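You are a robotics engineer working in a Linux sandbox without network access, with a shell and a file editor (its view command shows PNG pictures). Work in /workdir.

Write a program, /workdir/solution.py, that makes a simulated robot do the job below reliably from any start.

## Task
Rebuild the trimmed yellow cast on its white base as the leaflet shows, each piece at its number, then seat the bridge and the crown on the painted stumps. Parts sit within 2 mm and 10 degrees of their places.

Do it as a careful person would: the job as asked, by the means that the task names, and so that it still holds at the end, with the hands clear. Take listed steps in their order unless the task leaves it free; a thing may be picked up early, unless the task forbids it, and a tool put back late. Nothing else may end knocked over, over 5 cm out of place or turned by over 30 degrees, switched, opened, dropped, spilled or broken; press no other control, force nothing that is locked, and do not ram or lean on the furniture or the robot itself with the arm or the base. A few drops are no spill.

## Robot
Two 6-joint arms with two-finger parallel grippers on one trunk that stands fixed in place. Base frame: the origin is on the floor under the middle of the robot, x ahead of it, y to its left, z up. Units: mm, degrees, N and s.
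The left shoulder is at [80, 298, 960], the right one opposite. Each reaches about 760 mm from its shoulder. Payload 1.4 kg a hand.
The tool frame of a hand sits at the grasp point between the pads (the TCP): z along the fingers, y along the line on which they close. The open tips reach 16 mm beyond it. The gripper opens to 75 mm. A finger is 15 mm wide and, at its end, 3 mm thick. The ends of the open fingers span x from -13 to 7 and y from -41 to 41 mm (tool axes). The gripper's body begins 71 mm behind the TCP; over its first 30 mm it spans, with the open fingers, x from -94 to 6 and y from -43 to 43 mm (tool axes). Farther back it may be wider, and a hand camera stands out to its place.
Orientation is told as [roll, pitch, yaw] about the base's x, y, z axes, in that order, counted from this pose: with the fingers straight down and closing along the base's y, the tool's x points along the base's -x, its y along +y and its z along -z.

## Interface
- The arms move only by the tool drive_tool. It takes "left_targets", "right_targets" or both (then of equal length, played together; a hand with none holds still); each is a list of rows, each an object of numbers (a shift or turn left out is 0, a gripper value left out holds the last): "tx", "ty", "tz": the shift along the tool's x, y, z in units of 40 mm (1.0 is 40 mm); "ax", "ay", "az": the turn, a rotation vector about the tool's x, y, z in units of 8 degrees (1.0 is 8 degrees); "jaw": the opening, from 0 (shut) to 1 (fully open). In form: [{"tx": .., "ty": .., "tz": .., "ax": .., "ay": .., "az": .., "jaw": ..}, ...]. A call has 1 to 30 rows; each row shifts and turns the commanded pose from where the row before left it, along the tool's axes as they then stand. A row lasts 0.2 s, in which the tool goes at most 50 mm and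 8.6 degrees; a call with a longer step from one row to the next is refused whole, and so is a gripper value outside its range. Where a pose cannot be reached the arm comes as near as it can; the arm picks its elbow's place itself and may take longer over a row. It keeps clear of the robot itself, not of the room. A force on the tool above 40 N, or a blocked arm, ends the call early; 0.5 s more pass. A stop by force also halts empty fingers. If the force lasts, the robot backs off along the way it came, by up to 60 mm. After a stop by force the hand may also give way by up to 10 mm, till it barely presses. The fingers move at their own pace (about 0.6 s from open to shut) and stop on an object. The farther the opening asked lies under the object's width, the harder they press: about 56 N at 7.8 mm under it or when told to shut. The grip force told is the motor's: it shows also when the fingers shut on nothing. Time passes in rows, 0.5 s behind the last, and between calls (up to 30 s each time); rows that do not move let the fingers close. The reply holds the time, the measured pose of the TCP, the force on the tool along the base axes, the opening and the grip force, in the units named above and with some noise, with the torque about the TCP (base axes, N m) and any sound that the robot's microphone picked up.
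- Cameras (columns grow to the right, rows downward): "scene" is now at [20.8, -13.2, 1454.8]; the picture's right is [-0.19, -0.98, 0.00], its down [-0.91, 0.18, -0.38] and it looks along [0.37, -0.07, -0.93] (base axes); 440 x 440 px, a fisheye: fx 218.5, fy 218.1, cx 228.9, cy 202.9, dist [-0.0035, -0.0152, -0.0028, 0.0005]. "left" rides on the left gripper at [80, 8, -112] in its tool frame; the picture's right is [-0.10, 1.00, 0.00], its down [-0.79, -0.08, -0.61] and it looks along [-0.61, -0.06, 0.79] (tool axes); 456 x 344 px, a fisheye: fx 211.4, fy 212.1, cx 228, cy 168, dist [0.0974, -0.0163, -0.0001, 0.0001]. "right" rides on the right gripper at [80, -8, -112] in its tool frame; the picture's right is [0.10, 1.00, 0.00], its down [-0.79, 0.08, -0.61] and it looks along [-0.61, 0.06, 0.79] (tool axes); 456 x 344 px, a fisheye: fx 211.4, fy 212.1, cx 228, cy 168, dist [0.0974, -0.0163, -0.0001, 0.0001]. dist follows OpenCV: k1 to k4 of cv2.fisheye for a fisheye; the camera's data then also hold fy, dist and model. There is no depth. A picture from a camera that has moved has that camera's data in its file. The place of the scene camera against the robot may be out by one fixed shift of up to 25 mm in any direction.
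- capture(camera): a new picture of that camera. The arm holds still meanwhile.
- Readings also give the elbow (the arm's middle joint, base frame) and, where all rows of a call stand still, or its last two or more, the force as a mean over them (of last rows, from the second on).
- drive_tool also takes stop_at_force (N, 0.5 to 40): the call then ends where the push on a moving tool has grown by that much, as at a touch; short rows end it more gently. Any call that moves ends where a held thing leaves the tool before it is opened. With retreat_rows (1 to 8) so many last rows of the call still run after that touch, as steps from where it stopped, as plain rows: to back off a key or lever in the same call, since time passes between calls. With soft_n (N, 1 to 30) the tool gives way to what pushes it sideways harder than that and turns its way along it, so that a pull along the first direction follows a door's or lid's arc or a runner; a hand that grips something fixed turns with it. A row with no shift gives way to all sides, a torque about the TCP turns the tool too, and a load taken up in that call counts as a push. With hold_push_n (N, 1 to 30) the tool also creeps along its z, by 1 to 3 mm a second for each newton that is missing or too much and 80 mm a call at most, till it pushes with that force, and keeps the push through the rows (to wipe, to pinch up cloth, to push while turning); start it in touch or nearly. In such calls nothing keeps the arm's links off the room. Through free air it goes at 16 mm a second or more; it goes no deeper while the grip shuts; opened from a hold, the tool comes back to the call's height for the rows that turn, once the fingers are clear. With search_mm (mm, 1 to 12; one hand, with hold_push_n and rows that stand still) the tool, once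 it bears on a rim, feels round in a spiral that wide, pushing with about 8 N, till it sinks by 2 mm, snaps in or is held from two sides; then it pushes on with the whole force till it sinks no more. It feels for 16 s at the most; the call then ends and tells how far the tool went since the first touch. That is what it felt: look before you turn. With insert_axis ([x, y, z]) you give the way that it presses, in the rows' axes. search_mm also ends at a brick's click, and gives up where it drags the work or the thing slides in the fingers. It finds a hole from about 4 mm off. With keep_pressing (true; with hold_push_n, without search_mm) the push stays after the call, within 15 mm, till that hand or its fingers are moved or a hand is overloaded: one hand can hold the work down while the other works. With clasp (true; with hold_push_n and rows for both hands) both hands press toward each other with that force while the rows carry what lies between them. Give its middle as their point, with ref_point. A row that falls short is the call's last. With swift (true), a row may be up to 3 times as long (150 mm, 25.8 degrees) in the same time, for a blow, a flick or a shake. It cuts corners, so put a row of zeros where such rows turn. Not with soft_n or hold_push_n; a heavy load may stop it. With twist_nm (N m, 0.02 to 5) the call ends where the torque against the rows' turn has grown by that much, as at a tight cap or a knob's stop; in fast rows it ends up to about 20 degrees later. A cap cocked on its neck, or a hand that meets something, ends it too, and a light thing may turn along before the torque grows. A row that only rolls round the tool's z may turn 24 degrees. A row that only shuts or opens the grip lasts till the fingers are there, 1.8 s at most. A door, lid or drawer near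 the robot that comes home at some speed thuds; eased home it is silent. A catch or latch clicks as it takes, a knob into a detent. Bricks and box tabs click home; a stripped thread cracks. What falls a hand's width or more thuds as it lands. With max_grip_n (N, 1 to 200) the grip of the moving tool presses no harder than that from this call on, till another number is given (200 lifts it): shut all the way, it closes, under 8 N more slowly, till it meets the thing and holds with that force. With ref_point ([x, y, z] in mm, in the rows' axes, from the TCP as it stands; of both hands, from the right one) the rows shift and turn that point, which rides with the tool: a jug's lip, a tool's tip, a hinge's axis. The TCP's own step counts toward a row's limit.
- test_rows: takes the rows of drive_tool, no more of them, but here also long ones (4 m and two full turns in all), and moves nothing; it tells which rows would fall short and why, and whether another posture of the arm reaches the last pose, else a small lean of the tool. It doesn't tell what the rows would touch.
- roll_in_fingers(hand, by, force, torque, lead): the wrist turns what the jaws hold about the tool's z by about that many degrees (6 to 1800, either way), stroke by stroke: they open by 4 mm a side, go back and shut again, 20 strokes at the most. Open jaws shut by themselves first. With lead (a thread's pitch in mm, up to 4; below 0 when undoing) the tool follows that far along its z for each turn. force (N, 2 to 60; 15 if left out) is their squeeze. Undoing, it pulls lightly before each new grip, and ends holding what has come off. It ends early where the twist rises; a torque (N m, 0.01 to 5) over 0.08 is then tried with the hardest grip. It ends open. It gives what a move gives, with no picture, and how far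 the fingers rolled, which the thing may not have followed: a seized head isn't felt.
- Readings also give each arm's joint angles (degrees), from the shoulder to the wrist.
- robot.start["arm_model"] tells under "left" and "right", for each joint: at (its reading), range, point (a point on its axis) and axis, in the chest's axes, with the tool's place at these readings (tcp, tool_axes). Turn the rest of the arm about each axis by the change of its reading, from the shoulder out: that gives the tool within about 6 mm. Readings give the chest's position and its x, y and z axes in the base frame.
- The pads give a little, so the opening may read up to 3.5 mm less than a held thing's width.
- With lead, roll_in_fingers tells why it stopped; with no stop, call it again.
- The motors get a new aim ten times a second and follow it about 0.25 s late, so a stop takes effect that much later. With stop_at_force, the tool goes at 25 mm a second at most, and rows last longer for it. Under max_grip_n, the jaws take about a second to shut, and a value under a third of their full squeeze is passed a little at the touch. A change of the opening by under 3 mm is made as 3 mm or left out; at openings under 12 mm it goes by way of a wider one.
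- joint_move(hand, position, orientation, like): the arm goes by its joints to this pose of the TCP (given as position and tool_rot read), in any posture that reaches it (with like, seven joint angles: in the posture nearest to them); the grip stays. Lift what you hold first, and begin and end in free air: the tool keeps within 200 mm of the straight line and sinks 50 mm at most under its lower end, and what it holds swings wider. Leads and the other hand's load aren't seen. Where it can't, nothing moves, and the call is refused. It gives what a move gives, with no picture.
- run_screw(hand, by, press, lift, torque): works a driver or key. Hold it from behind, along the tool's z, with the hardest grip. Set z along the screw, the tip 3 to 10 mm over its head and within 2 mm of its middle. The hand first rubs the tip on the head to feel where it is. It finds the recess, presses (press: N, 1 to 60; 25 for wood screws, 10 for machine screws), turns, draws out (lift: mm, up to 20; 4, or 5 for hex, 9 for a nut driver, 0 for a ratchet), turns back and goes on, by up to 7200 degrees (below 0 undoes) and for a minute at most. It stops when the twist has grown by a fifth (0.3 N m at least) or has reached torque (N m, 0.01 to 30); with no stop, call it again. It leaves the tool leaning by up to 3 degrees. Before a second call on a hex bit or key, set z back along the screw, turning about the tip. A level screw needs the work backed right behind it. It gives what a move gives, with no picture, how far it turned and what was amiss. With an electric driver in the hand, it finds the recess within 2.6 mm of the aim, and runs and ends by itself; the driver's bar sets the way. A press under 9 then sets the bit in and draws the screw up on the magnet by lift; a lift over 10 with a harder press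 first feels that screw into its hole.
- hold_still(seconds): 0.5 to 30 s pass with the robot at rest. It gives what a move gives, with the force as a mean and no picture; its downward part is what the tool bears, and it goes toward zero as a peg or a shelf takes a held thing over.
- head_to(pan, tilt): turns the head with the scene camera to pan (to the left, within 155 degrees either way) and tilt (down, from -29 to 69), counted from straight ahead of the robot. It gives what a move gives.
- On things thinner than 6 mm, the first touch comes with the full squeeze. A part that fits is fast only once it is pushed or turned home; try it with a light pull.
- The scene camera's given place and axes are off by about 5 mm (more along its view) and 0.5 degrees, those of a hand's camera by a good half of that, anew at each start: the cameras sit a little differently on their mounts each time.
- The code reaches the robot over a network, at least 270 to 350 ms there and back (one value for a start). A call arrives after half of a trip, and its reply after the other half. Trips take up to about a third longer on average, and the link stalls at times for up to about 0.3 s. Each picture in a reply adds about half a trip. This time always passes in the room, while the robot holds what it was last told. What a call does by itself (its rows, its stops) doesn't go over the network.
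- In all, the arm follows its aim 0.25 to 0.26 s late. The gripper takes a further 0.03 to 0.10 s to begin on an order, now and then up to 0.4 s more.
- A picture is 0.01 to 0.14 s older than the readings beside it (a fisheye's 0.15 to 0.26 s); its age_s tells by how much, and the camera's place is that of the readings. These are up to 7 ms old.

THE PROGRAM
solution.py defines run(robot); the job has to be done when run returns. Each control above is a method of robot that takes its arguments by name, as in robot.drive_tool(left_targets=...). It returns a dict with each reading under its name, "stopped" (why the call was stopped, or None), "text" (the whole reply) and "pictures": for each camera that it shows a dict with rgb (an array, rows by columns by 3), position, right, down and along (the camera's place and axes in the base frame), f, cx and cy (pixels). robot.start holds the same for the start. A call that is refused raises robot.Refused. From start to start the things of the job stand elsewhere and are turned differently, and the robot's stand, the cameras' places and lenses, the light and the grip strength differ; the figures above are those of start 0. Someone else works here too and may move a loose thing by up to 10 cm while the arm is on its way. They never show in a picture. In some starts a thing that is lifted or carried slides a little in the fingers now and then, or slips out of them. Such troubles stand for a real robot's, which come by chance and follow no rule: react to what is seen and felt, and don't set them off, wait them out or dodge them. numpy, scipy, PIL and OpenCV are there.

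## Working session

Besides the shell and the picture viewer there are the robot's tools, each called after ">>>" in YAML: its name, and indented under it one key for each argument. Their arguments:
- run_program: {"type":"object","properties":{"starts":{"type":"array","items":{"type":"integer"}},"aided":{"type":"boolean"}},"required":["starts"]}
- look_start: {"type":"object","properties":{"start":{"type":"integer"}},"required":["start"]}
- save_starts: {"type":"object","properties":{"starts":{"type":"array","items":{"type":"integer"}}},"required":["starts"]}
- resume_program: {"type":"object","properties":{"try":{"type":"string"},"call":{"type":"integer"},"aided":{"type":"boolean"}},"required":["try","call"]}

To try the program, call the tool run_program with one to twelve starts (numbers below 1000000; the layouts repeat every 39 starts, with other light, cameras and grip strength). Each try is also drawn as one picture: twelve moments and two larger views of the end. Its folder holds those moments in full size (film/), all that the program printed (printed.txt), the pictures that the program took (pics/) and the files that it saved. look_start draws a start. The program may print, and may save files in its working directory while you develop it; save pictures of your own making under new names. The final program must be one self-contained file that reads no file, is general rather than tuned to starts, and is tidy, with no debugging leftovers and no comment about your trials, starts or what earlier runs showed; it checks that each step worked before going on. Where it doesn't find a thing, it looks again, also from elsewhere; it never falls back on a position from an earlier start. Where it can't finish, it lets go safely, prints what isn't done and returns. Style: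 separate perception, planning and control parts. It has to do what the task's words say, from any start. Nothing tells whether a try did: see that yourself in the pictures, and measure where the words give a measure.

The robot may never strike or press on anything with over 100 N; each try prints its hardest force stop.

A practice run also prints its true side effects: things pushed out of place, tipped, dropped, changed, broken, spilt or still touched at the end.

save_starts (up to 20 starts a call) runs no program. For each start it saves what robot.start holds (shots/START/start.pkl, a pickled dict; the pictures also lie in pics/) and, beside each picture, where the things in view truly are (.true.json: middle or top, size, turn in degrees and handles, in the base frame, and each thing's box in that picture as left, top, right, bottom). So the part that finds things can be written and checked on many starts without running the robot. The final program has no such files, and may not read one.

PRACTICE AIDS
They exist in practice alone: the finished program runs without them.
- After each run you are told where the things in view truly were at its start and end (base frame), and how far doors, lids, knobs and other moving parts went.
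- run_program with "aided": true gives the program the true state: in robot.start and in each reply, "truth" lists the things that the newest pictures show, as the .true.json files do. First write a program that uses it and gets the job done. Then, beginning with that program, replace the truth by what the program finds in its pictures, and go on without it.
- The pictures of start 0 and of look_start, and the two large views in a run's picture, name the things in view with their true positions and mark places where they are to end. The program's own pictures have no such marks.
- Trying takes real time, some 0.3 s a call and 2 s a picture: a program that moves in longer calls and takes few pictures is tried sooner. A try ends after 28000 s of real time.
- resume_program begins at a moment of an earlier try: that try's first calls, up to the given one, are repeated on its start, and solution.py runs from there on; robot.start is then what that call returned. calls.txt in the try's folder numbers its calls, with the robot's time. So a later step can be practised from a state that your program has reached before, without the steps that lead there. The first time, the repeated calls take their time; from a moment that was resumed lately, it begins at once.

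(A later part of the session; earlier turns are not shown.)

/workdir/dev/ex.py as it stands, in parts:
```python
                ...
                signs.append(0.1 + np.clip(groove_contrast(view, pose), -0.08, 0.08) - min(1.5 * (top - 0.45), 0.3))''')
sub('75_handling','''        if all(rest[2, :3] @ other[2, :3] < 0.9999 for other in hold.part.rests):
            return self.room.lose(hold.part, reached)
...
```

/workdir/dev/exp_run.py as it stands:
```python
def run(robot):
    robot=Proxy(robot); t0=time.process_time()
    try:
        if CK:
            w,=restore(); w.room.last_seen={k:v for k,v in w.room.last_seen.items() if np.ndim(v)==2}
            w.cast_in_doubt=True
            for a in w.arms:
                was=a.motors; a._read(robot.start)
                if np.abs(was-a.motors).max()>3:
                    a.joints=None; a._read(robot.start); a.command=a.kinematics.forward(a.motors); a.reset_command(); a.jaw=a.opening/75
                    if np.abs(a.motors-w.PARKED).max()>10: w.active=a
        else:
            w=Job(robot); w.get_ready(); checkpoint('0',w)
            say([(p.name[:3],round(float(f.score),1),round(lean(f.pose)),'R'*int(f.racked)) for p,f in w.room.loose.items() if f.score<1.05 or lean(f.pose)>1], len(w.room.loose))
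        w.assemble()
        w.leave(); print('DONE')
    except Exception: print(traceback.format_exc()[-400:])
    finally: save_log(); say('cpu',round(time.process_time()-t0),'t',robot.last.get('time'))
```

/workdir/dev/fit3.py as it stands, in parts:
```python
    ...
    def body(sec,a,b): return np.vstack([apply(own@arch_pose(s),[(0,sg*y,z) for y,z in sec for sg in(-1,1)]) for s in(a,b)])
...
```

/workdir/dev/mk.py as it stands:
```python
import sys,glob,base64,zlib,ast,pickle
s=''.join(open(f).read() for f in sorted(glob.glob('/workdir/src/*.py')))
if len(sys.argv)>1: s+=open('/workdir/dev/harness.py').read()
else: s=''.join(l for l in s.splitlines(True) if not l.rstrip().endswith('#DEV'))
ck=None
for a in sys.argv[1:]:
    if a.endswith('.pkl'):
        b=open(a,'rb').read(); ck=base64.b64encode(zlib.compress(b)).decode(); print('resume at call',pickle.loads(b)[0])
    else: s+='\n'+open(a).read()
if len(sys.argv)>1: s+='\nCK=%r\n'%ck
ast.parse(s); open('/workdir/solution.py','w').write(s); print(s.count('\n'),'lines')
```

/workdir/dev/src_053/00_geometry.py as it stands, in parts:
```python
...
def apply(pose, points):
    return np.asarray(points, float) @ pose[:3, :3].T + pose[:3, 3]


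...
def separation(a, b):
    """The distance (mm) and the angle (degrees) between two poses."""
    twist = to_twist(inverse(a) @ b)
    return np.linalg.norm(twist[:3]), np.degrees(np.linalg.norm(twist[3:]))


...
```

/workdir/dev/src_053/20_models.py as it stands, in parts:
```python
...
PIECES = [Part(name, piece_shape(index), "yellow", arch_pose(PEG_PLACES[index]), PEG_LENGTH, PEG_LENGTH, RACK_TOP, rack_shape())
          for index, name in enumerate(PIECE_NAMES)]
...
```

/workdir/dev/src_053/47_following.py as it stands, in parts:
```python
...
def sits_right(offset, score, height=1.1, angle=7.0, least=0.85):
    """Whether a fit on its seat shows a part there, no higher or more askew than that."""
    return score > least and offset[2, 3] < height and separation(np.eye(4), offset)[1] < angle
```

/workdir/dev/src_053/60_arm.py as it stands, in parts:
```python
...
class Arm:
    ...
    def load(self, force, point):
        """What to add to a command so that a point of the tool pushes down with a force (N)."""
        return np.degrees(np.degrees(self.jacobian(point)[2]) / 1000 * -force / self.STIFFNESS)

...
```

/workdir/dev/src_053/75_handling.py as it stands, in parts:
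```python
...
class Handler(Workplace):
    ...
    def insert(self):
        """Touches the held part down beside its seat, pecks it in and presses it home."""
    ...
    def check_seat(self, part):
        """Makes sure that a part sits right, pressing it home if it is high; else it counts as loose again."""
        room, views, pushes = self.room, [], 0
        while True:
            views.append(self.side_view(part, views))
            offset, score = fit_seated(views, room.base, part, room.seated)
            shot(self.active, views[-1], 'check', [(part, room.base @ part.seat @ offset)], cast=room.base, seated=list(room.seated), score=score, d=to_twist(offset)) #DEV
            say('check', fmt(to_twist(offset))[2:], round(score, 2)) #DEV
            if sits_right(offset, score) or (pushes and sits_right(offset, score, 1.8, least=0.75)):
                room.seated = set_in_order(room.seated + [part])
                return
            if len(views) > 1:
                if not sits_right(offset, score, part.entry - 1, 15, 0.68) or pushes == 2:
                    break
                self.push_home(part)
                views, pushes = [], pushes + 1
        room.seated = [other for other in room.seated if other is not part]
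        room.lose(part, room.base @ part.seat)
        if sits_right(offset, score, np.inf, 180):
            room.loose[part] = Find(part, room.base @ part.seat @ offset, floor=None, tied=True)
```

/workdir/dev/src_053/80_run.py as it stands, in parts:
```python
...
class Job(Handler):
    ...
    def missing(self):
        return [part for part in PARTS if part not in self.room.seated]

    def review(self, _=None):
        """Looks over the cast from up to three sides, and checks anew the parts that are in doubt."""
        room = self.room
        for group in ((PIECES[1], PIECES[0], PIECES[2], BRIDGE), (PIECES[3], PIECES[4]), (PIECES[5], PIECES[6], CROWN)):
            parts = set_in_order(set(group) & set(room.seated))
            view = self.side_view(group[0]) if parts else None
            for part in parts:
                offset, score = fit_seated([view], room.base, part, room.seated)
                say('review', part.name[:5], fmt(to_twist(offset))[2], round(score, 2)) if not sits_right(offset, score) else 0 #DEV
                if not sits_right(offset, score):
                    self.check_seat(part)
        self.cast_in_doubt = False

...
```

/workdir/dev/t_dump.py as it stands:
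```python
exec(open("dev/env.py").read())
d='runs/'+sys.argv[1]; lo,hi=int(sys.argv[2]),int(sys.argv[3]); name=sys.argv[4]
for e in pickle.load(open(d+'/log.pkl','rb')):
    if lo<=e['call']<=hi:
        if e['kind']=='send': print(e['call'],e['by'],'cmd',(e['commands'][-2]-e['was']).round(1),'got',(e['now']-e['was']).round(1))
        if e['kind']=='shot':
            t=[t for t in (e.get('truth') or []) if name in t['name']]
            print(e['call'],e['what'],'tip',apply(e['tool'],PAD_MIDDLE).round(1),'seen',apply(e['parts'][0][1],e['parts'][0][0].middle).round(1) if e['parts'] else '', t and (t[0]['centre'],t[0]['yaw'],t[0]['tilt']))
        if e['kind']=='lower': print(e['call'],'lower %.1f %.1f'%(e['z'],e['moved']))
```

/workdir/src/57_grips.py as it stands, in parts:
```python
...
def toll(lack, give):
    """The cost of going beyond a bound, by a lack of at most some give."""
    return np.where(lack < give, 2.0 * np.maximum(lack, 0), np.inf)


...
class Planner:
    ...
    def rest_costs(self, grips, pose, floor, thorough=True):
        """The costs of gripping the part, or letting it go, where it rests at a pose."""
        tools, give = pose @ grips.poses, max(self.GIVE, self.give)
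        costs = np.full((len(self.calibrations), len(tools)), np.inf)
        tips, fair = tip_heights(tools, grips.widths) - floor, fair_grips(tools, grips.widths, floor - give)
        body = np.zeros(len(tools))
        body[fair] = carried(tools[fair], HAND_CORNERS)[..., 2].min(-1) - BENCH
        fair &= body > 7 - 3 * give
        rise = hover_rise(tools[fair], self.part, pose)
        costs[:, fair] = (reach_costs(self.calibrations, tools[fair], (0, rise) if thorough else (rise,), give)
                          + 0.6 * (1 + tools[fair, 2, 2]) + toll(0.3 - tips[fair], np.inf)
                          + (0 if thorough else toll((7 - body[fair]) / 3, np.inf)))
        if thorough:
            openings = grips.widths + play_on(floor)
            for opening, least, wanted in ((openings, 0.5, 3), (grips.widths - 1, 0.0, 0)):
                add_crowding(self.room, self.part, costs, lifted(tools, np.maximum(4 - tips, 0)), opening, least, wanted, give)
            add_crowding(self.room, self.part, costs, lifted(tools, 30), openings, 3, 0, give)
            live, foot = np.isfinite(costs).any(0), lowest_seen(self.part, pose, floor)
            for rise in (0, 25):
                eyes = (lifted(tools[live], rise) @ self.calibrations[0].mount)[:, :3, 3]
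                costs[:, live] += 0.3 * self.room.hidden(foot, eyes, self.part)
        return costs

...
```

```bash
cd /workdir && (python dev/t_all.py "[3,16,21,23]" > /tmp/before.txt &) ; sleep 3; cat > /tmp/e.py <<'E'
import sys; sys.path.insert(0,'dev'); from ed import *
sub('57_grips','''        fair &= body > 7 - 3 * give
''','''        fair &= body > 6 - self.give
''',
'''                          + 0.6 * (1 + tools[fair, 2, 2]) + toll(0.3 - tips[fair], np.inf)
                          + (0 if thorough else toll((7 - body[fair]) / 3, np.inf)))
''','''                          + 0.6 * (1 + tools[fair, 2, 2]) + toll(0.3 - tips[fair], np.inf) + 0.25 * np.maximum(10 - body[fair], 0))
''')
E
python /tmp/e.py; python dev/t_all.py "[3,16,21,23]" > /tmp/after.txt; sleep 10; cat /tmp/before.txt /tmp/after.txt;  (python dev/t_roll.py 4 > /tmp/r4.txt & python dev/t_roll.py 3 > /tmp/r3.txt; wait; cat /tmp/r4.txt /tmp/r3.txt | cut -c1-260)
```

```text
[1919, 2024, 1909, 3427, 1976, 1937, 1859, 4212, 2962] 79
3 red:22/0.2/8 gap:S-22/1.2/2 blu:S14/1.2/2 sho:-22/0.9/6 lon:S-22/1.4/5 gre:S-29/1.1/2 mol: bri:-29/0.1/2 cro:
16 red: gap:-7/0.7/2 blu:S-14/0.9/1 sho:0/0.2/3 lon:-7/1.3/2 gre:-7/1.1/2 mol:S0/0.7/2 bri:-7/-0.0/2 cro:
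[1919, 2024, 1909, 3427, 1976, 1937, 1859, 4212, 2962] 77
3 red:22/0.2/8 gap:S-22/1.2/2 blu:S14/1.2/2 sho:-22/0.9/6 lon:S-22/1.4/5 gre:S-29/1.1/2 mol: bri:-29/0.1/2 cro:
16 red: gap:-7/0.7/2 blu:S-14/0.9/1 sho:0/0.2/3 lon:-7/1.3/2 gre:-7/1.1/2 mol:S0/0.7/2 bri:-7/-0.0/2 cro:
 0[0. 0.] -(w17 c0.0 t0)->0 0[0. 0.] -(w16 c0.5 t7)-> seat 12s
 114[-0.  -0.9] -(w38 c1.6 t-9)->90 90[-0. -1.] -(w38 c3.3 t37)->0 0[0. 0.] -(w16 c0.5 t7)-> seat 12s
 171[-0.1 -0.1] -(w38 c1.6 t-44)->90 90[-0. -1.] -(w38 c3.3 t37)->0 0[0. 0.] -(w16 c0.5 t7)-> seat 12s
 90[-0.9 -0.4] -(w18 c3.2 t0)->90 90[-0.9 -0.4] -(w14 c3.4 t26)->38 38[-0.6 -0.3] -(w15 c0.4 t36)-> seat 8s
 113[0.  0.9] -(w38 c1.6 t6)->113 113[0.  0.9] -(w38 c1.7 t29)->171 171[-0.1 -0.1] -(w38 c1.7 t37)->90 90[-0. -1.] -(w38 c3.3 t37)->0 0[0. 0.] -(w16 c0.5 t7)-> seat 19s
 38[-0.6 -0.3] -(w17 c0.9 t-3)->0 0[0. 0.] -(w16 c0.5 t7)-> seat 3s
 90[0. 1.] -(w38 c2.1 t0)->113 113[0.  0.9] -(w38 c1.6 t36)->171 171[-0.1 -0.1] -(w38 c1.7 t37)->90 90[-0. -1.] -(w38 c3.3 t37)->0 0[0. 0.] -(w16 c0.5 t7)-> seat 19s
 90[-0. -1.] -(w38 c2.5 t-44)->0 0[0. 0.] -(w16 c0.5 t7)-> seat 7s
 0[0. 0.] -(w15 c0.2 t0)-> seat 13s
 89[ 0.9 -0.4] -(w15 c2.7 t0)->48 48[ 0.7 -0.3] -(w16 c0.7 t25)-> seat 8s
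 89[-0.8 -0.6] -(w16 c3.1 t-6)->89 89[-0.8 -0.6] -(w31 c1.2 t31)->90 90[ 0. -1.] -(w30 c1.9 t-44)->0 0[0. 0.] -(w15 c0.2 t0)-> seat 25s
 112[ 0.  -0.9] -(w30 c1.7 t-7)->90 90[ 0. -1.] -(w30 c1.9 t-44)->0 0[0. 0.] -(w15 c0.2 t0)-> seat 13s
 175[0.1 0.1] -(w30 c1.7 t33)->112 112[ 0.  -0.9] -(w30 c1.5 t22)->90 90[ 0. -1.] -(w30 c1.9 t-44)->0 0[0. 0.] -(w15 c0.2 t0)-> seat 19s
 119[-0.1  0.9] -(w30 c2.1 t-15)->175 175[0.1 0.1] -(w30 c1.7 t33)->112 112[ 0.  -0.9] -(w30 c1.6 t-22)->90 90[ 0. -1.] -(w30 c1.9 t-44)->0 0[0. 0.] -(w15 c0.2 t0)-> seat 30s
 90[0.1 1. ] -R(w31 c1.3 t-5)->90 90[0.1 1. ] -R(w33 c1.4 t29)->41 48[ 0.7 -0.3] -(w15 c0.6 t18)-> seat 13s
 90[ 0. -1.] -(w30 c1.9 t-44)->0 0[0. 0.] -(w15 c0.2 t0)-> seat 6s
 48[ 0.7 -0.3] -(w15 c0.8 t11)-> seat 0sTraceback (most recent call last):
  File "/workdir/dev/t_all.py", line 25, in <module>
    room=room_of(s); row='%d'%s
  File "/workdir/dev/t_all.py", line 3, in room_of
    th=things(s); r=Room(); r.leaflet_doubt=8; rng=np.random.default_rng(s)
  File "<string>", line 10, in things
FileNotFoundError: [Errno 2] No such file or directory: '/workdir/shots/21/pics/000_scene.true.json'
Traceback (most recent call last):
  File "/workdir/dev/t_all.py", line 25, in <module>
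    room=room_of(s); row='%d'%s
  File "/workdir/dev/t_all.py", line 3, in room_of
    th=things(s); r=Room(); r.leaflet_doubt=8; rng=np.random.default_rng(s)
  File "<string>", line 10, in things
FileNotFoundError: [Errno 2] No such file or directory: '/workdir/shots/21/pics/000_scene.true.json'
```

```bash
cd /workdir && python dev/mk.py dev/exp_run.py runs/053_start21/ck_2.pkl && grep -n "^65[5-9]\|^ *65[5-9]" runs/053_start21/calls.txt | cut -c1-120; head -3 runs/053_start21/calls.txt | cut -c1-200; wc -l runs/053_start21/calls.txt
```

```text
resume at call 658
3190 lines
655:655 1538.7 s capture
656:656 1540.8 s drive_tool
657:657 1541.1 s capture
658:658 1543.1 s drive_tool
659:659 1543.4 s capture
1 0.9 s joint_move
2 5.3 s drive_tool
3 6.3 s joint_move
1519 runs/053_start21/calls.txt
```

>>> resume_program:
  try: "053_start21"
  call: 813
  aided: true

```text
start 21: the program ran to its end; ended at 3568 s after 787 calls; force stops 0; side effects: none; picture: runs/054_start21/film.png
truly, at the start (base frame, mm): white cast base middle [472.0, -129.0, 767.0], turned 148.0 degrees; gap piece middle [529.0, -19.0, 751.0], turned 178.0 degrees; blue die middle [393.0, -301.0, 754.0], turned 80.0 degrees; short front piece middle [248.0, -94.0, 755.0], turned 64.0 degrees; long front piece middle [374.0, -175.0, 755.0], turned -15.0 degrees; green die middle [630.0, -289.0, 754.0], turned 34.0 degrees; molar piece middle [535.0, -244.0, 760.0], turned -49.0 degrees; porcelain bridge middle [436.0, -13.0, 766.0], turned -44.0 degrees; wooden die rack middle [384.0, -69.0, 753.0], turned -44.0 degrees; wooden die rack middle [535.0, -244.0, 753.0], turned -49.0 degrees; bur stand middle [603.0, -342.0, 751.0], turned -45.0 degrees; black sanding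 drum middle [669.0, -237.0, 767.0], turned -45.0 degrees; white felt wheel middle [707.0, -276.0, 763.0], turned -45.0 degrees
truly, at the end (base frame, mm): white cast base middle [550.0, -117.0, 767.0], turned 146.0 degrees; red die middle [564.0, -142.0, 798.0], turned 57.0 degrees; gap piece middle [569.0, -133.0, 795.0], turned 69.0 degrees; blue die middle [571.0, -124.0, 798.0], turned 79.0 degrees; short front piece middle [569.0, -108.0, 799.0], turned 110.0 degrees; long front piece middle [548.0, -97.0, 799.0], turned -169.0 degrees; green die middle [528.0, -106.0, 798.0], turned -138.0 degrees; molar piece middle [521.0, -113.0, 799.0], turned -130.0 degrees; porcelain bridge middle [567.0, -134.0, 812.0], turned 70.0 degrees; porcelain crown middle [529.0, -106.0, 812.0], turned -136.0 degrees
Trouble: the green die is not where it was
Trouble: the green die is not where it was
Trouble: the molar piece is not where it was
Trouble: the molar piece is not where it was
Trouble: the molar piece is not where it was
DONE
```

```bash
cd /workdir; cut -c1-150 runs/054_start21/say.txt | head -70
```

```text
660 review gap p 2.4 0.98
662 check [1.3 -0.8 -1.2 -2.5] 1.06
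664 check [1.3 -0. 0.1 -0.8] 0.58
699 survey anew
771 pick gap piece right  tilt -23  off 1.9 tries 1 [0.4 1. -0.8] w 14.0 13.4 12.9 F 24.2 sc 1.36 sank [0.2 0. -0.3]
789 slid [-2.1 -0.5 -3.5 -0.3 0. -1.]
794 slid [1.5 0.8 4.2 -0.1 0.9 -1.]
800 slid [-2.4 0.9 -4.8 0.9 0. -3.7]
803 slid [2.1 -0.3 5.1 0.3 0.6 -2.]
811 in  [-0.7 -1.8 9.9] [-0. 0.7 5.6] P[0.4 -0. 6.6] P[0.5 -0.1 6.6] [0.9 0.7 3.4] P[0.7 0.6 2.8] P[0.8 1. 7.7] [1.1 0.5 3.4] P[1.1 0.3 3.3] P[0.7 0.8
818 check [0.4 0.5 0.4 0.6] 1.44
818 CK 2
832 pick long front piece right  tilt -30  off 1.3 tries 1 [-0.9 -0.2 0.] w 37.5 37.1 36.6 F 22.6 sc 1.13 sank [0.9 0.2 0.5]
843 put 90 [-0. -1.] 2 [-2.3 -0.9 1.2 -0.3 0.3 -1.1] 0.1
861 pick long front piece right  tilt 37  off 2.5 tries 0 [0.6 -0.2 0.5] w 37.5 37.1 36.6 F 22.0 sc 1.19 sank [0.1 -0. 0.]
871 put 2 [0. -0.] 1 [0.3 -0.5 3.4 0.2 -0.5 -0.1] -0.8
891 pick long front piece right  tilt -15  off 2.5 tries 1 [0.1 0.1 -0.7] w 15.2 15.0 14.5 F 23.8 sc 1.36 sank [0.5 0.2 0.2]
911 in  [3.3 -4.8 8.1] [0.1 -0.4 3.2] P[-0.3 -0.8 -1.2] P[-0.1 -0.8 -1.1] aim [-0.7 -0.1 8.6] h 0.1 [1.5 -1. 0.2]
918 check [-0.4 -0.3 -0.3 -0.3] 1.49
918 CK 5
922
955 pick green die right  tilt 23  off 3.5 tries 1 [-0.8 1.1 0.2] w 10.8 10.5 10.0 F 22.8 sc 0.88 sank [-0.1 -0. 0.3]
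966 put 0 [0. 0.] 1 [1.2 0.2 0.8 0. 0.1 -0.2] 0.7
972
1003 pick green die right  tilt -22  off 1.5 tries 0 [0.4 -0.4 -0.4] w 14.0 13.4 12.9 F 24.4 sc 1.07 sank [0. -0.1 0.1]
1029 in  [4.1 -2.6 9.1] [1.3 -0.6 10.] [-1.1 -0.1 4.9] P[-1.2 -0.2 4.] P[-1.8 -0.3 3.2] P[-1.4 -0.5 3.1] aim [-0.1 0.1 9.6] h 3.4 [-0.4 1. 0.6]
1036 check [-0. 0.5 0.6 1.] 1.29
1036 CK 6
1048 pick molar piece right  tilt 0  off 1.5 tries 0 [1.2 1.2 0.6] w 14.0 13.8 13.3 F 24.5 sc 1.20 sank [0.1 -0. -0.1]
1058 put 0 [0. 0.] 1 [-0.1 0.7 2.6 0. -0. 0.] -0.9
1064
1094 pick molar piece right  tilt 0  off 1.9 tries 0 [-0.3 0. 0.6] w 14.0 13.8 13.3 F 24.1 sc 1.08 sank [-0.9 0.1 0.8]
1104 put 90 [1. -0.1] 1 [0.7 0.2 2.3 -0.2 0. -0.3] -0.5
1126 pick molar piece right  tilt -45  off 1.3 tries 0 [-0.2 0.2 0.2] w 14.0 13.6 12.9 F 22.1 sc 1.29 sank [0. 0.1 -0.1]
1136 put 0 [0. 0.] 1 [5.1 -0.3 5.4 -0.1 -0. -0.1] -0.7
1142
1171 pick molar piece right  tilt 7  off 2.4 tries 0 [-0.3 1.1 0.6] w 14.0 13.8 13.3 F 24.1 sc 1.19 sank [0.5 0.2 0.2]
1181 put 90 [-1. -0.] 1 [-4.8 -2.2 2.1 -0.3 0.6 0.] -0.5
1187
1223 pick molar piece right  tilt -46  off 1.3 tries 3 [-0.1 -1.3 -0.5] w 14.0 13.4 12.9 F 25.0 sc 1.25 sank [-0. -0. 0.1]
1233 put 0 [0. 0.] 1 [0.2 -0.2 5. 0.2 0.2 0.3] -0.2
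1251 pick molar piece right  tilt -7  off 0.6 tries 0 [-1.5 -0.7 0.5] w 14.0 13.8 13.3 F 23.7 sc 1.32 sank [0. 0. 0.2]
1275 in  [3.1 -3. 9.2] [0.3 -0.8 8.9] [1.5 -1.6 9.8] [-1.1 2. 9.5] [-1.4 -1.1 3.4] P[-0.6 0.2 -0.3] P[0.1 -0.1 -0.1] aim [-0.9 -0.1 9.3] h 0.3 [1.9 -0
1282 check [-0.4 -0.1 0.1 0.4] 1.51
1282 CK 7
1310 pick bridge right  tilt -24  off 4.3 tries 2 [-0.2 0.5 0.8] w 10.4 9.9 9.9 F 30.0 sc 0.96 sank [-0.6 -0.5 -0.]
1336 in  [-0.1 -4.5 8.1] [-1.8 -1.2 7.9] [-2.2 0.8 7.6] [-2.1 0.6 7.6] [-4.3 0.9 4.3] P[-2.6 0.8 2.2] P[-2.8 0.4 1.7] aim [-1.7 -0.1 7.5] h -0.5 [-0.5
1343 check [0.4 -0.5 0.6 -0.2] 1.19
1343 CK 8
1363 pick crown right  tilt -15  off 2.2 tries 2 [-0.1 -0.2 -0.2] w 9.7 9.0 8.7 F 22.6 sc 0.97 sank [0.1 0. 0.4]
1374 put 0 [0. 0.] 2 [-0.8 -0.6 2.6 -0. 0.1 -0.] 0.3
1406 pick crown right  tilt -15  off 2.5 tries 4 [0.5 -0.3 -0.8] w 10.3 9.5 9.0 F 22.7 sc 1.27 sank [0.4 0.2 0.1]
1430 in  [-0.8 -2.4 10.6] [0.6 -0.3 11.] [1.1 -0.3 10.8] [4.2 -0.2 10.3] [4.1 0.5 5.] P[4.3 0.9 4.3] P[4.2 1.7 3.4] aim [2.5 0.5 9.8] h -0.4 [0.5 -1.9
1437 check [0.6 0.7 0.2 0.1] 1.29
1437 CK 9
1445 cpu 172 t 3567.8
```

```bash
cd /workdir && python dev/t_dump.py 054_start21 655 775 "gap" | cut -c1-170 | head -30; echo; python dev/t_dump.py 053_start21 640 700 "gap" | cut -c1-170 | head -20; python dev/sv.py 054_start21 658 666 - 4 60
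```

```text
659 glide cmd [-0.   0.3 -0.3 -0.  -0.5 -0.1] got [-0.   0.4 -0.4 -0.2 -0.5  0. ]
661 glide cmd [-0.  -0.2  0.2 -0.  -0.  -0.1] got [-0.  -0.1  0.3  0.  -0.1 -0. ]
662 check tip [536.  -92.  819.8] seen [ 571.8 -133.6  796.6] ([410.0, -171.0, 751.0], 80.0, 0)
663 glide cmd [  8.7 -12.2  26.5 -63.9  58.7 111.8] got [  8.6 -12.5  26.4 -63.9  58.4 111.3]
664 check tip [ 625.1 -115.5  849.3] seen [ 571.5 -133.6  796.6] []
665 glide cmd [-22.3 -79.6  -2.   51.9 -13.5 -10.5] got [-22.4 -79.9  -2.3  51.5 -13.6 -10.4]
666 glide cmd [ 35.9 106.9 -49.1 -23.6 -39.4 -42.3] got [ 35.9 106.  -47.7 -24.5 -39.  -42.1]
668 glide cmd [ -37.  -106.2   48.1   24.4   37.7   42. ] got [ -36.2 -106.4   48.4   24.3   38.6   42.1]
669 glide cmd [ 34.1  93.3 -33.2  25.4   3.1 -94.3] got [ 33.9  93.1 -33.3  25.6   3.  -94.4]
671 glide cmd [-24.6   0.9  -4.6  -3.  -32.4  19.6] got [-24.5   0.9  -4.4  -3.  -32.1  19.5]
673 glide cmd [-11.3 -24.6  72.  -96.  -17.   59.7] got [-11.2 -24.4  71.5 -95.5 -16.9  59.5]
675 glide cmd [ 12.1   9.2 -42.   77.   20.  -93.3] got [ 12.    9.1 -41.8  76.9  19.9 -93.2]
677 glide cmd [-10.2 -78.4   8.6  -4.2  26.2 108.8] got [-10.6 -78.3   8.8  -4.4  25.7 108.6]
678 glide cmd [  46.7   97.3  -41.1    4.5   -6.5 -101.4] got [  46.6   96.9  -40.9    4.7   -6.5 -101.4]
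680 glide cmd [ -4.4   3.8  -9.2  -6.5  26.6 161.9] got [ -4.4   4.2  -9.2  -6.5  26.4 162. ]
682 glide cmd [ -42.9 -101.2   50.2    1.7  -20.9  -60.9] got [ -42.6 -101.5   50.7    2.2  -20.6  -60.9]
683 glide cmd [ 11.   69.7  26.  -55.2  -2.9  -3. ] got [ 10.7  69.6  26.3 -55.   -3.1  -3.4]
685 glide cmd [  2.3  -1.7  11.4 -20.5  17.8  15. ] got [  2.3  -1.5  11.2 -20.4  17.9  15.1]
687 glide cmd [ -0.1  14.8 -42.   85.7  32.5  88. ] got [ -0.1  14.7 -42.   85.4  32.2  87.4]
689 glide cmd [  -8.9   12.3  -26.4   24.8  -85.5 -176.5] got [  -9.    12.4  -24.8   24.6  -88.1 -182.9]
690 glide cmd [ 0.   0.9  3.5 -4.3 -1.4 -3.1] got [ 0.1  0.3  3.9 -4.5 -1.  -2.6]
692 glide cmd [ 42.8 -46.9  81.1 -80.7  12.4  47.4] got [ 42.3 -47.   81.3 -80.3  12.3  47.2]
694 glide cmd [-44.8   7.3  -6.5 -14.7  27.3  36.6] got [-45.    7.7  -6.7 -14.6  26.9  36.4]
696 glide cmd [ 36.7  -6.6   8.7   6.3 -29.  -11.9] got [ 36.8  -6.2   8.5   6.4 -28.6 -11.9]
698 glide cmd [-40.3   3.4  -5.5  -6.9  28.6  11.6] got [-40.1   3.8  -5.8  -6.8  28.4  11.7]
700 glide cmd [ 31.5  41.5 -95.1  99.2  -4.  -96.1] got [ 31.4  41.3 -95.2  99.3  -4.2 -96. ]
702 glide cmd [ -6.3 -24.9  54.8 -30.  -11.2  98.2] got [ -6.3 -24.8  54.8 -30.  -11.2  98.3]
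704 glide cmd [  7.8  30.7 -60.5  16.2  -0.    4.6] got [  7.7  30.7 -60.6  16.5   0.    4.5]
706 glide cmd [-27.2 -30.3  84.1 -99.4 -24.7 -16.1] got [-27.4 -30.6  83.9 -98.6 -25.1 -16.5]
708 glide cmd [ -6.5  10.  -40.7  88.3  25.3  13.6] got [ -6.5  10.2 -41.2  89.   25.1  13.4]

640 peck cmd [ 0.   2.2  0.5  0.3  0.3 -1.6] got [ 0.1  0.   0.3 -0.8  0.1 -1.5]
641 held tip [ 576.3 -132.5  816.9] seen [ 575.7 -132.8  807.4] ([573.0, -134.0, 808.0], 69.0, 3)
642 peck cmd [-0.   2.   0.6  1.4  0.3  1.6] got [-0.   0.1 -0.2  0.1  0.   1.4]
643 held tip [ 575.5 -132.2  816.8] seen [ 574.9 -132.4  807.1] ([573.0, -133.0, 808.0], 68.0, 2)
644 peck cmd [0.  2.  0.6 1.5 0.3 1. ] got [-0.   0.3 -0.   0.8 -0.1  1. ]
645 held tip [ 570.6 -133.2  813.5] seen [ 570.  -133.5  804.2] ([568.0, -134.0, 805.0], 67.0, 1)
646 peck cmd [-0.   1.7  0.5  0.7  0.3  0. ] got [ 0.   0.2  0.8 -1.2 -0.1  0. ]
647 held tip [ 571.4 -132.8  808.9] seen [ 571.  -133.1  799.7] ([568.0, -133.0, 800.0], 67.0, 2)
648 press cmd [ 0.   2.1  1.2  1.4  0.2 -0.4] got [ 0.   0.1  0.2 -0.2 -0.1 -0.2]
649 held tip [ 571.4 -132.7  807.1] seen [ 570.8 -133.1  797.9] ([568.0, -133.0, 799.0], 67.0, 2)
650 press cmd [-0.   3.9  2.2  2.5  0.7 -0.4] got [ 0.   0.3 -0.4  0.4  0.1 -0.2]
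651 held tip [ 571.  -133.3  805.5] seen [ 570.4 -133.6  796.3] ([568.0, -133.0, 798.0], 67.0, 2)
652 relax cmd [0.  1.4 1.7 0.9 0.6 0.1] got [ 0.  -0.4  0.2 -0.3 -0.2  0.1]
653 set_fingers cmd [-0.   0.3 -0.3  0.3  0.2 -0.1] got [ 0.   0.1 -0.2  0.2  0.1 -0. ]
654 set_fingers cmd [-0.   0.2 -0.   0.1  0.2 -0. ] got [ 0.1 -0.   0.1 -0.1  0.2  0.1]
655 set_fingers cmd [-0.1  0.2 -0.1  0.2 -0.  -0.1] got [-0.2 -0.  -0.   0.1 -0.2 -0.1]
656 glide cmd [ 0.  -1.7 -4.4  5.1  0.   0. ] got [ 0.  -0.8 -3.5  4.2 -0.  -0. ]
657 glide cmd [ -4.1  -3.9  16.4  -2.3 -31.4 -55.5] got [ -4.1  -4.3  16.8  -2.3 -31.  -55.4]
658 check tip [536.7 -92.6 822.8] seen [ 571.6 -133.6  795.5] ([569.0, -133.0, 795.0], 69.0, 0)
659 glide cmd [ -6.6   9.8 -12.7  19.5  49.5 139.7] got [ -6.6   9.4 -12.1  19.2  49.2 139.2]
```

View /workdir/dev/a.png

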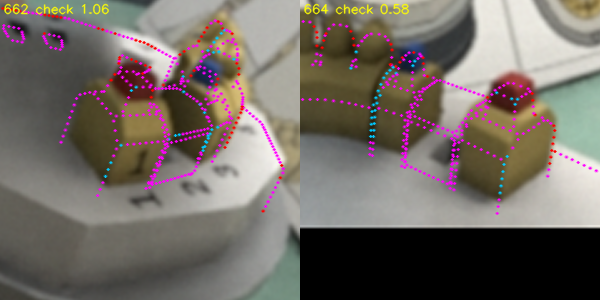

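```bash
cd /workdir && cat src/47_following.py; sed -n 1,94p src/35_finding.py; cat runs/04[3-9]*/say.txt runs/05*/say.txt | grep " check " | awk '{print $NF}' | sort -n | awk '{a[int($1*10)]++} END{for(k in a) print k/10,a[k]}' | sort -n | tr '\n' ';'
```

```text
# ======================================================================================
# Perception: following a part into the fingers and onto its seat.
# ======================================================================================

def in_frame(view, frame, more=()):
    """A view in another frame, with more bodies that may hide things."""
    bodies = [(shape, inverse(frame) @ pose) for shape, pose in list(view.others) + list(more)]
    return replace(view, camera=inverse(frame) @ view.camera, others=bodies)


def track_held(view, part, held, down):
    """Fits a held part in a view in the tool's frame. Returns the fit, its score, and whether the part has slid.

    One view hardly tells how far off a part is, or how it is pitched. So only a shift across the
    line of sight shows a slide, which is taken to go mostly downward. Porcelain looks like the
    base behind it, so its slide has to show in its edges too, and cannot go upward.
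    """
    steady = fit_shape(part.shape, held, information((0.4, 0.4, 0.4), (1.0, 0.6, 2.0)), [view], (3, 2))
    options = [(agreement(part, steady, [view]), 0.0, steady)]
    across, down = unit(np.cross((0, 1, 0), apply(held, part.middle) - view.camera[:3, 3])), unit(down * [1, 0, 1])
    spread = np.diag([1.0, 0.3, 1.0]) + 9 * np.outer(down, down)
    prior = information(1.0, (1.0, 0.6, 2.0))
    prior[:3, :3] = np.linalg.inv(spread)
    for slide, angle in itertools.product((0, -3, 3, -6, 6), (0,) if steady.support > 0.35 or part is CROWN else (0, -14, 14, -28, 28)):
        turned = shift(*PAD_MIDDLE) @ turn("y", angle) @ shift(*-PAD_MIDDLE) @ held
        guess = shift(*slide * spread @ across / (across @ spread @ across)) @ turned
        fit = fit_shape(part.shape, guess, prior, [view], (4, 3, 2), turned)
        moved = change_between(held, fit.pose)[:3]
        seen = abs(moved @ across)
        score = agreement(part, fit, [view]) if seen > 1.2 or angle else 0.0
        if score > 0.8 and (part in PIECES or (fit.support > max(0.78, steady.support + 0.2) and moved @ down > 0)):
            options.append((score, 0.1 + 0.01 * seen + 0.25 * bool(angle), fit))
    score, doubt, fit = max(options, key=lambda option: option[0] - option[1])
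    note(kind='held',steady=(steady.support,options[0][0],change_between(held,steady.pose)),free=[(s,d,f.support,change_between(held,f.pose)) for s,d,f in options[1:]]) #DEV
    return fit, score, doubt > 0


def fit_seated(views, base, part, seated):
    """Fits a part where it should sit. Returns its pose in the frame of its seat, and how well that agrees."""
    others, local = [other for other in seated if other is not part], []
    for view in (replace(view, steadiness=information(1e-3, 1e-3)) for view in views):
        fit = follow_base(in_frame(view, np.eye(4), [(part.shape, base @ part.seat)]), base, others, 3.5)
        if fit.support > 0.5:
            local.append(in_frame(view, fit.pose @ part.seat, [(cast_shape(tuple(others)), fit.pose)]))
            local[-1].steadiness = information(0.04, 0.1)
    if not local:
        raise BaseMoved("the base is not where it was")
    fits = []
    for height in np.linspace(0, part.entry, 4):
        across, askew = 0.02 + 0.05 * height, 0.3 + 0.2 * height
        prior = information((across, across, 2.0), (askew, 2.0 if part is BRIDGE else askew, askew))
        fits.append(fit_shape(part.shape, shift(0, 0, height), prior, local, (4, 3, 2)))
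    scores = [agreement(part, fit, local) - 0.004 * fit.pose[2, 3] for fit in fits]
    return fits[np.argmax(scores)].pose, max(scores)


def strays(view, base, seated):
    """The points over the base where a view shows yellow that does not belong there, the largest first."""
    points = apply(base, level_grid((0, 0), 50, 1, 5))
    pixels = view.picture.project(points)
    known = view.meets([(cast_shape(tuple(seated)), base)] + view.others, pixels.reshape(-1, 2))[1].reshape(pixels.shape[:2])
    bare = cv2.erode(np.uint8(np.isin(known, ("white", "hidden")) & view.picture.covers(pixels)), disc(2)) > 0
    crowd, spots = ndimage.uniform_filter(np.float32(bare & (view.picture.sample(pixels, view.picture.map_of("yellow")) > 0.4)), 9), []
    while crowd.max() > 0.35 and len(spots) < 3:
        spots.append(points[np.unravel_index(crowd.argmax(), crowd.shape)])
        crowd[np.linalg.norm(points - spots[-1], axis=2) < 16] = 0
    return spots


def sits_right(offset, score, height=1.1, angle=7.0, least=0.85):
    """Whether a fit on its seat shows a part there, no higher or more askew than that."""
    return score > least and offset[2, 3] < height and separation(np.eye(4), offset)[1] < angle


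# ======================================================================================
# Perception: finding things without a close guess.
# ======================================================================================

def level_grid(middle, half, step, height):
    """Points on a level plane around a middle, indexed by x and y."""
    x, y = (np.arange(m - h, m + h + step / 2, step) for m, h in zip(middle[:2], np.broadcast_to(half, 2)))
    return np.dstack([*np.meshgrid(x, y, indexing="ij"), np.full((len(x), len(y)), float(height))])


def find_white_disc(picture, middle, half):
    """The likeliest middle of the base: a white disc that has bench or wood around it."""
    step = 2.5
    grid = level_grid(middle, np.add(half, 70), step, BENCH + BASE_HEIGHT - 8)
    pixels = picture.project(grid)
    white, yellow, bench, wood = (picture.sample(pixels, picture.map_of(m)) for m in ("white", "yellow", "bench", "wood"))
    white *= np.clip((picture.sample(pixels).mean(2) - 40) / 25, 0, 1)
    radius = step * np.hypot(*np.mgrid[-28:29, -28:29])
    disc, rim = (mask.astype(np.float32) / mask.sum() for mask in (radius < 46, (radius > 53) & (radius < 68)))
    inside = white + 0.5 * yellow - bench - wood
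    score = cv2.filter2D(inside, -1, disc) + cv2.filter2D(bench + wood - 0.5 * white, -1, rim)
    score = score[28:-28, 28:-28]
    best = np.unravel_index(score.argmax(), score.shape)
    return grid[28:-28, 28:-28][best] if score[best] > 0.45 else None


def track_base(view, guess, seated=(), reaches=(5, 3, 2, 2), spread=(10, 5)):
    """Fits the base, with the parts that are seated on it, in one view."""
    return fit_shape(cast_shape(tuple(seated)), guess, information(*spread), [view], reaches)


def follow_base(view, guess, seated, play):
    """Fits the base near a guess that may be off by some play, from several starts if the first is in doubt."""
    fits = []
    for x, y in np.vstack([(0, 0), ring(play, 6)]):
        fits.append(track_base(view, shift(x, y, 0) @ guess, seated, (6, 4, 2, 2), (3, 0.8)))
        if fits[-1].support > 0.88 or not play:
            break
    return max(fits, key=lambda fit: fit.support)


def find_base(view, middle, half, seated=()):
    """Seeks the white disc, then in it the block's outline and its dark sockets and numbers."""
    centre = find_white_disc(view.picture, middle, half)
    if centre is None:
        return None
    step, top = 1.25, BENCH + BASE_HEIGHT
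    grid = level_grid(centre, 90, step, top)
    grey = np.log(view.picture.sample(view.picture.project(grid)).min(2) + 5)
    white = view.picture.sample(view.picture.project(grid), view.picture.map_of("white"))
    square = np.ones((9, 9), np.uint8)
    spots = np.minimum(cv2.morphologyEx(grey, cv2.MORPH_BLACKHAT, square), 0.6) * cv2.morphologyEx(white, cv2.MORPH_CLOSE, square)
    steps = np.minimum(np.hypot(*np.gradient(grey)), 0.12) * cv2.dilate(white, square[:3, :3]) / 0.2
    spots, steps = (cv2.GaussianBlur(m, (0, 0), 1.3) - cv2.GaussianBlur(m, (0, 0), 5) for m in (spots, steps))
    dark = np.array([socket[:2] for socket, piece in zip(SOCKETS, PIECES) if piece not in seated] + BASE_DIGITS)
    outline = BASE.points[(BASE.part == 0) & (BASE.points[:, 2] > -0.01), :2][::4]
    margin, rated = 42, []
    size = len(grid) - 2 * margin
    for angle, scale in itertools.product(range(0, 360, 5), (0.88, 0.94, 1.0, 1.06, 1.12)):
        score = 0
        for image, points in ((spots, dark), (steps, outline)):
            cells = np.round(points @ turn("z", angle)[:2, :2].T * scale / step).astype(int) + margin
            score = score + sum(image[i:i + size, j:j + size] for i, j in cells) / len(cells)
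        i, j = np.unravel_index(score.argmax(), score.shape)
        eye = view.camera[:3, 3]
        rated.append((score[i, j], shift(*(eye + (grid[i + margin, j + margin] - eye) / scale)) @ turn("z", angle)))
    rated.sort(key=lambda item: -item[0])
    fits = [track_base(view, guess, seated, (7, 5, 3, 2, 2)) for _, guess in rated[:8]]
    best = max(fits, key=lambda fit: fit.support)
    return best if best.support > 0.75 and best.evidence > 40 else None


def find_leaflet(pictures, middle, half, angles):
    """The pose at which the leaflet's outline is brightest inside against its outside."""
    across, up = np.linspace(-0.45, 0.45, 6) * LEAFLET_WIDTH, np.linspace(0.1, 0.9, 4) * LEAFLET_LENGTH
    rim = np.array([(x, 0, z) for x in across for z in (0, LEAFLET_LENGTH)]
                   + [(side * LEAFLET_WIDTH / 2, 0, z) for z in up for side in (-1, 1)])
    outward = np.array([(0, 0, side) for _ in across for side in (-1, 1)] + [(side, 0, 0) for _ in up for side in (-1, 1)])
    papers = [np.log(cv2.morphologyEx(p.rgb.min(2), cv2.MORPH_CLOSE, np.ones((3, 3))) + 30) for p in pictures]
    for step, band in ((12, 14), (4, 6), (1.5, 3)):
        places, best = level_grid(middle, half, step, BENCH).reshape(-1, 3), (-np.inf,)
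        for angle in np.arange(angles[0], angles[1] + 0.1, step / 3):
            probes = [places[:, None] + apply(turn("z", angle) @ LEAFLET_FACE, rim + k * band * outward) for k in (-1, 1)]
            score = 0
            for picture, paper in zip(pictures, papers):
                inner, outer = (picture.project(points) for points in probes)
                contrast = np.clip(picture.sample(inner, paper) - picture.sample(outer, paper), -0.1, 0.3)
                score = score + (contrast * picture.covers(inner) * picture.covers(outer)).mean(1)
            best = max(best, (score.max(), angle, tuple(places[score.argmax()])))
        score, angle, middle = best
        half, angles = 1.5 * step, (angle - step / 2, angle + step / 2)
    return shift(*middle) @ turn("z", angle) if score > 0.07 else None
0.3 1;0.5 4;0.6 8;0.7 10;0.8 1;0.9 8;1 8;1.1 21;1.2 62;1.3 41;1.4 49;1.5 33;
```

```bash
cd /workdir && cat > dev/t_x.py <<'E'
exec(open("dev/env.py").read())
import collections
S=collections.defaultdict(list)
for d in sorted(glob.glob('runs/04[3-8]*')+glob.glob('runs/05*')):
    try: L=pickle.load(open(d+'/log.pkl','rb'))
    except Exception as e: continue
    for e in L:
        if e['kind']=='shot' and e['what']=='check' and e.get('truth'):
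            p,T=e['parts'][0]; t=[t for t in e['truth'] if p.name in t['name']]
            ok=bool(t) and np.linalg.norm(np.array(t[0]['centre'])[:2]-apply(T,p.middle)[:2])<8 and t[0]['centre'][2]>790
            S[p.name,ok].append(round(float(e['score']),2))
for k in sorted(S): print(k,len(S[k]),sorted(S[k])[:8] if k[1] else sorted(S[k])[-8:])
E
python dev/t_x.py
```

```text
('blue die', np.False_) 20 [0.76, 0.77, 0.78, 0.78, 0.79, 0.94, 0.97, 0.99]
('blue die', True) 20 [0.99, 1.07, 1.09, 1.13, 1.19, 1.22, 1.22, 1.24]
('bridge', True) 48 [0.82, 0.97, 0.98, 0.98, 1.0, 1.07, 1.12, 1.15]
('crown', True) 22 [0.97, 1.05, 1.11, 1.15, 1.15, 1.15, 1.16, 1.16]
('gap piece', False) 4 [0.56, 0.58, 1.06, 1.06]
('gap piece', True) 21 [1.25, 1.33, 1.37, 1.4, 1.42, 1.44, 1.44, 1.45]
('green die', True) 20 [1.21, 1.21, 1.29, 1.29, 1.29, 1.3, 1.31, 1.34]
('long front piece', True) 24 [1.23, 1.32, 1.38, 1.39, 1.43, 1.43, 1.44, 1.46]
('molar piece', False) 4 [0.37, 0.57, 0.68, 0.69]
('molar piece', True) 20 [1.22, 1.36, 1.37, 1.44, 1.46, 1.46, 1.48, 1.48]
('red die', True) 19 [1.28, 1.29, 1.3, 1.3, 1.3, 1.33, 1.34, 1.36]
('short front piece', True) 21 [1.05, 1.15, 1.19, 1.2, 1.26, 1.33, 1.4, 1.45]
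```

```bash
cd /workdir && cat > /tmp/e.py <<'E'
import sys; sys.path.insert(0,'dev'); from ed import *
sub('47_following','''    return score > least and offset[2, 3] < height and separation(np.eye(4), offset)[1] < angle
''','''    return score > least and offset[2, 3] < height and separation(np.eye(4), offset)[1] < angle


def plainly_right(part, offset, score):
    """Whether one view is proof enough; in it, a neighbour may pass for a piece that is missing."""
    return sits_right(offset, score, least=1.12 if part in PIECES else 0.85)
''')
sub('75_handling','''            if sits_right(offset, score) or (pushes and sits_right(offset, score, 1.8, least=0.75)):
''','''            if (plainly_right(part, offset, score) or (len(views) > 1 and sits_right(offset, score))
                    or (pushes and sits_right(offset, score, 1.8, least=0.75))):
''')
sub('80_run','''round(score, 2)) if not sits_right(offset, score) else 0 #DEV
                if not sits_right(offset, score):
''','''round(score, 2)) if not plainly_right(part, offset, score) else 0 #DEV
                if not plainly_right(part, offset, score):
''')
E
python /tmp/e.py; python dev/mk.py dev/exp_run.py runs/048_start23/ck_8.pkl; ls runs/048_start2[378]/ck_8.pkl
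```

```text
resume at call 654
3196 lines
runs/048_start23/ck_8.pkl
runs/048_start27/ck_8.pkl
runs/048_start28/ck_8.pkl
```

>>> resume_program:
  try: "048_start23"
  call: 654
  aided: true

```text
start 23: the program ran to its end; ended at 1554 s after 61 calls; force stops 0; side effects: none; picture: runs/055_start23/film.png
truly, at the start (base frame, mm): white cast base middle [454.0, -116.0, 767.0], turned 148.0 degrees; red die middle [485.0, -313.0, 754.0], turned -153.0 degrees; blue die middle [344.0, -156.0, 754.0], turned -26.0 degrees; short front piece middle [481.0, 42.0, 755.0], turned -141.0 degrees; long front piece middle [536.0, -227.0, 760.0], turned -45.0 degrees; green die middle [573.0, -5.0, 754.0], turned -80.0 degrees; molar piece middle [429.0, -231.0, 745.0], turned -143.0 degrees; porcelain bridge middle [429.0, 10.0, 766.0], turned -44.0 degrees; wooden die rack middle [376.0, -46.0, 753.0], turned -44.0 degrees
truly, at the end (base frame, mm): white cast base middle [454.0, -116.0, 767.0], turned 147.0 degrees; red die middle [468.0, -141.0, 798.0], turned 61.0 degrees; gap piece middle [473.0, -131.0, 795.0], turned 70.0 degrees; blue die middle [475.0, -123.0, 798.0], turned 80.0 degrees; short front piece middle [473.0, -106.0, 799.0], turned 111.0 degrees; long front piece middle [451.0, -96.0, 799.0], turned -169.0 degrees; green die middle [432.0, -105.0, 798.0], turned -135.0 degrees; molar piece middle [425.0, -113.0, 799.0], turned -124.0 degrees; porcelain bridge middle [471.0, -133.0, 812.0], turned 69.0 degrees; porcelain crown middle [432.0, -106.0, 812.0], turned -135.0 degrees
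DONE
```

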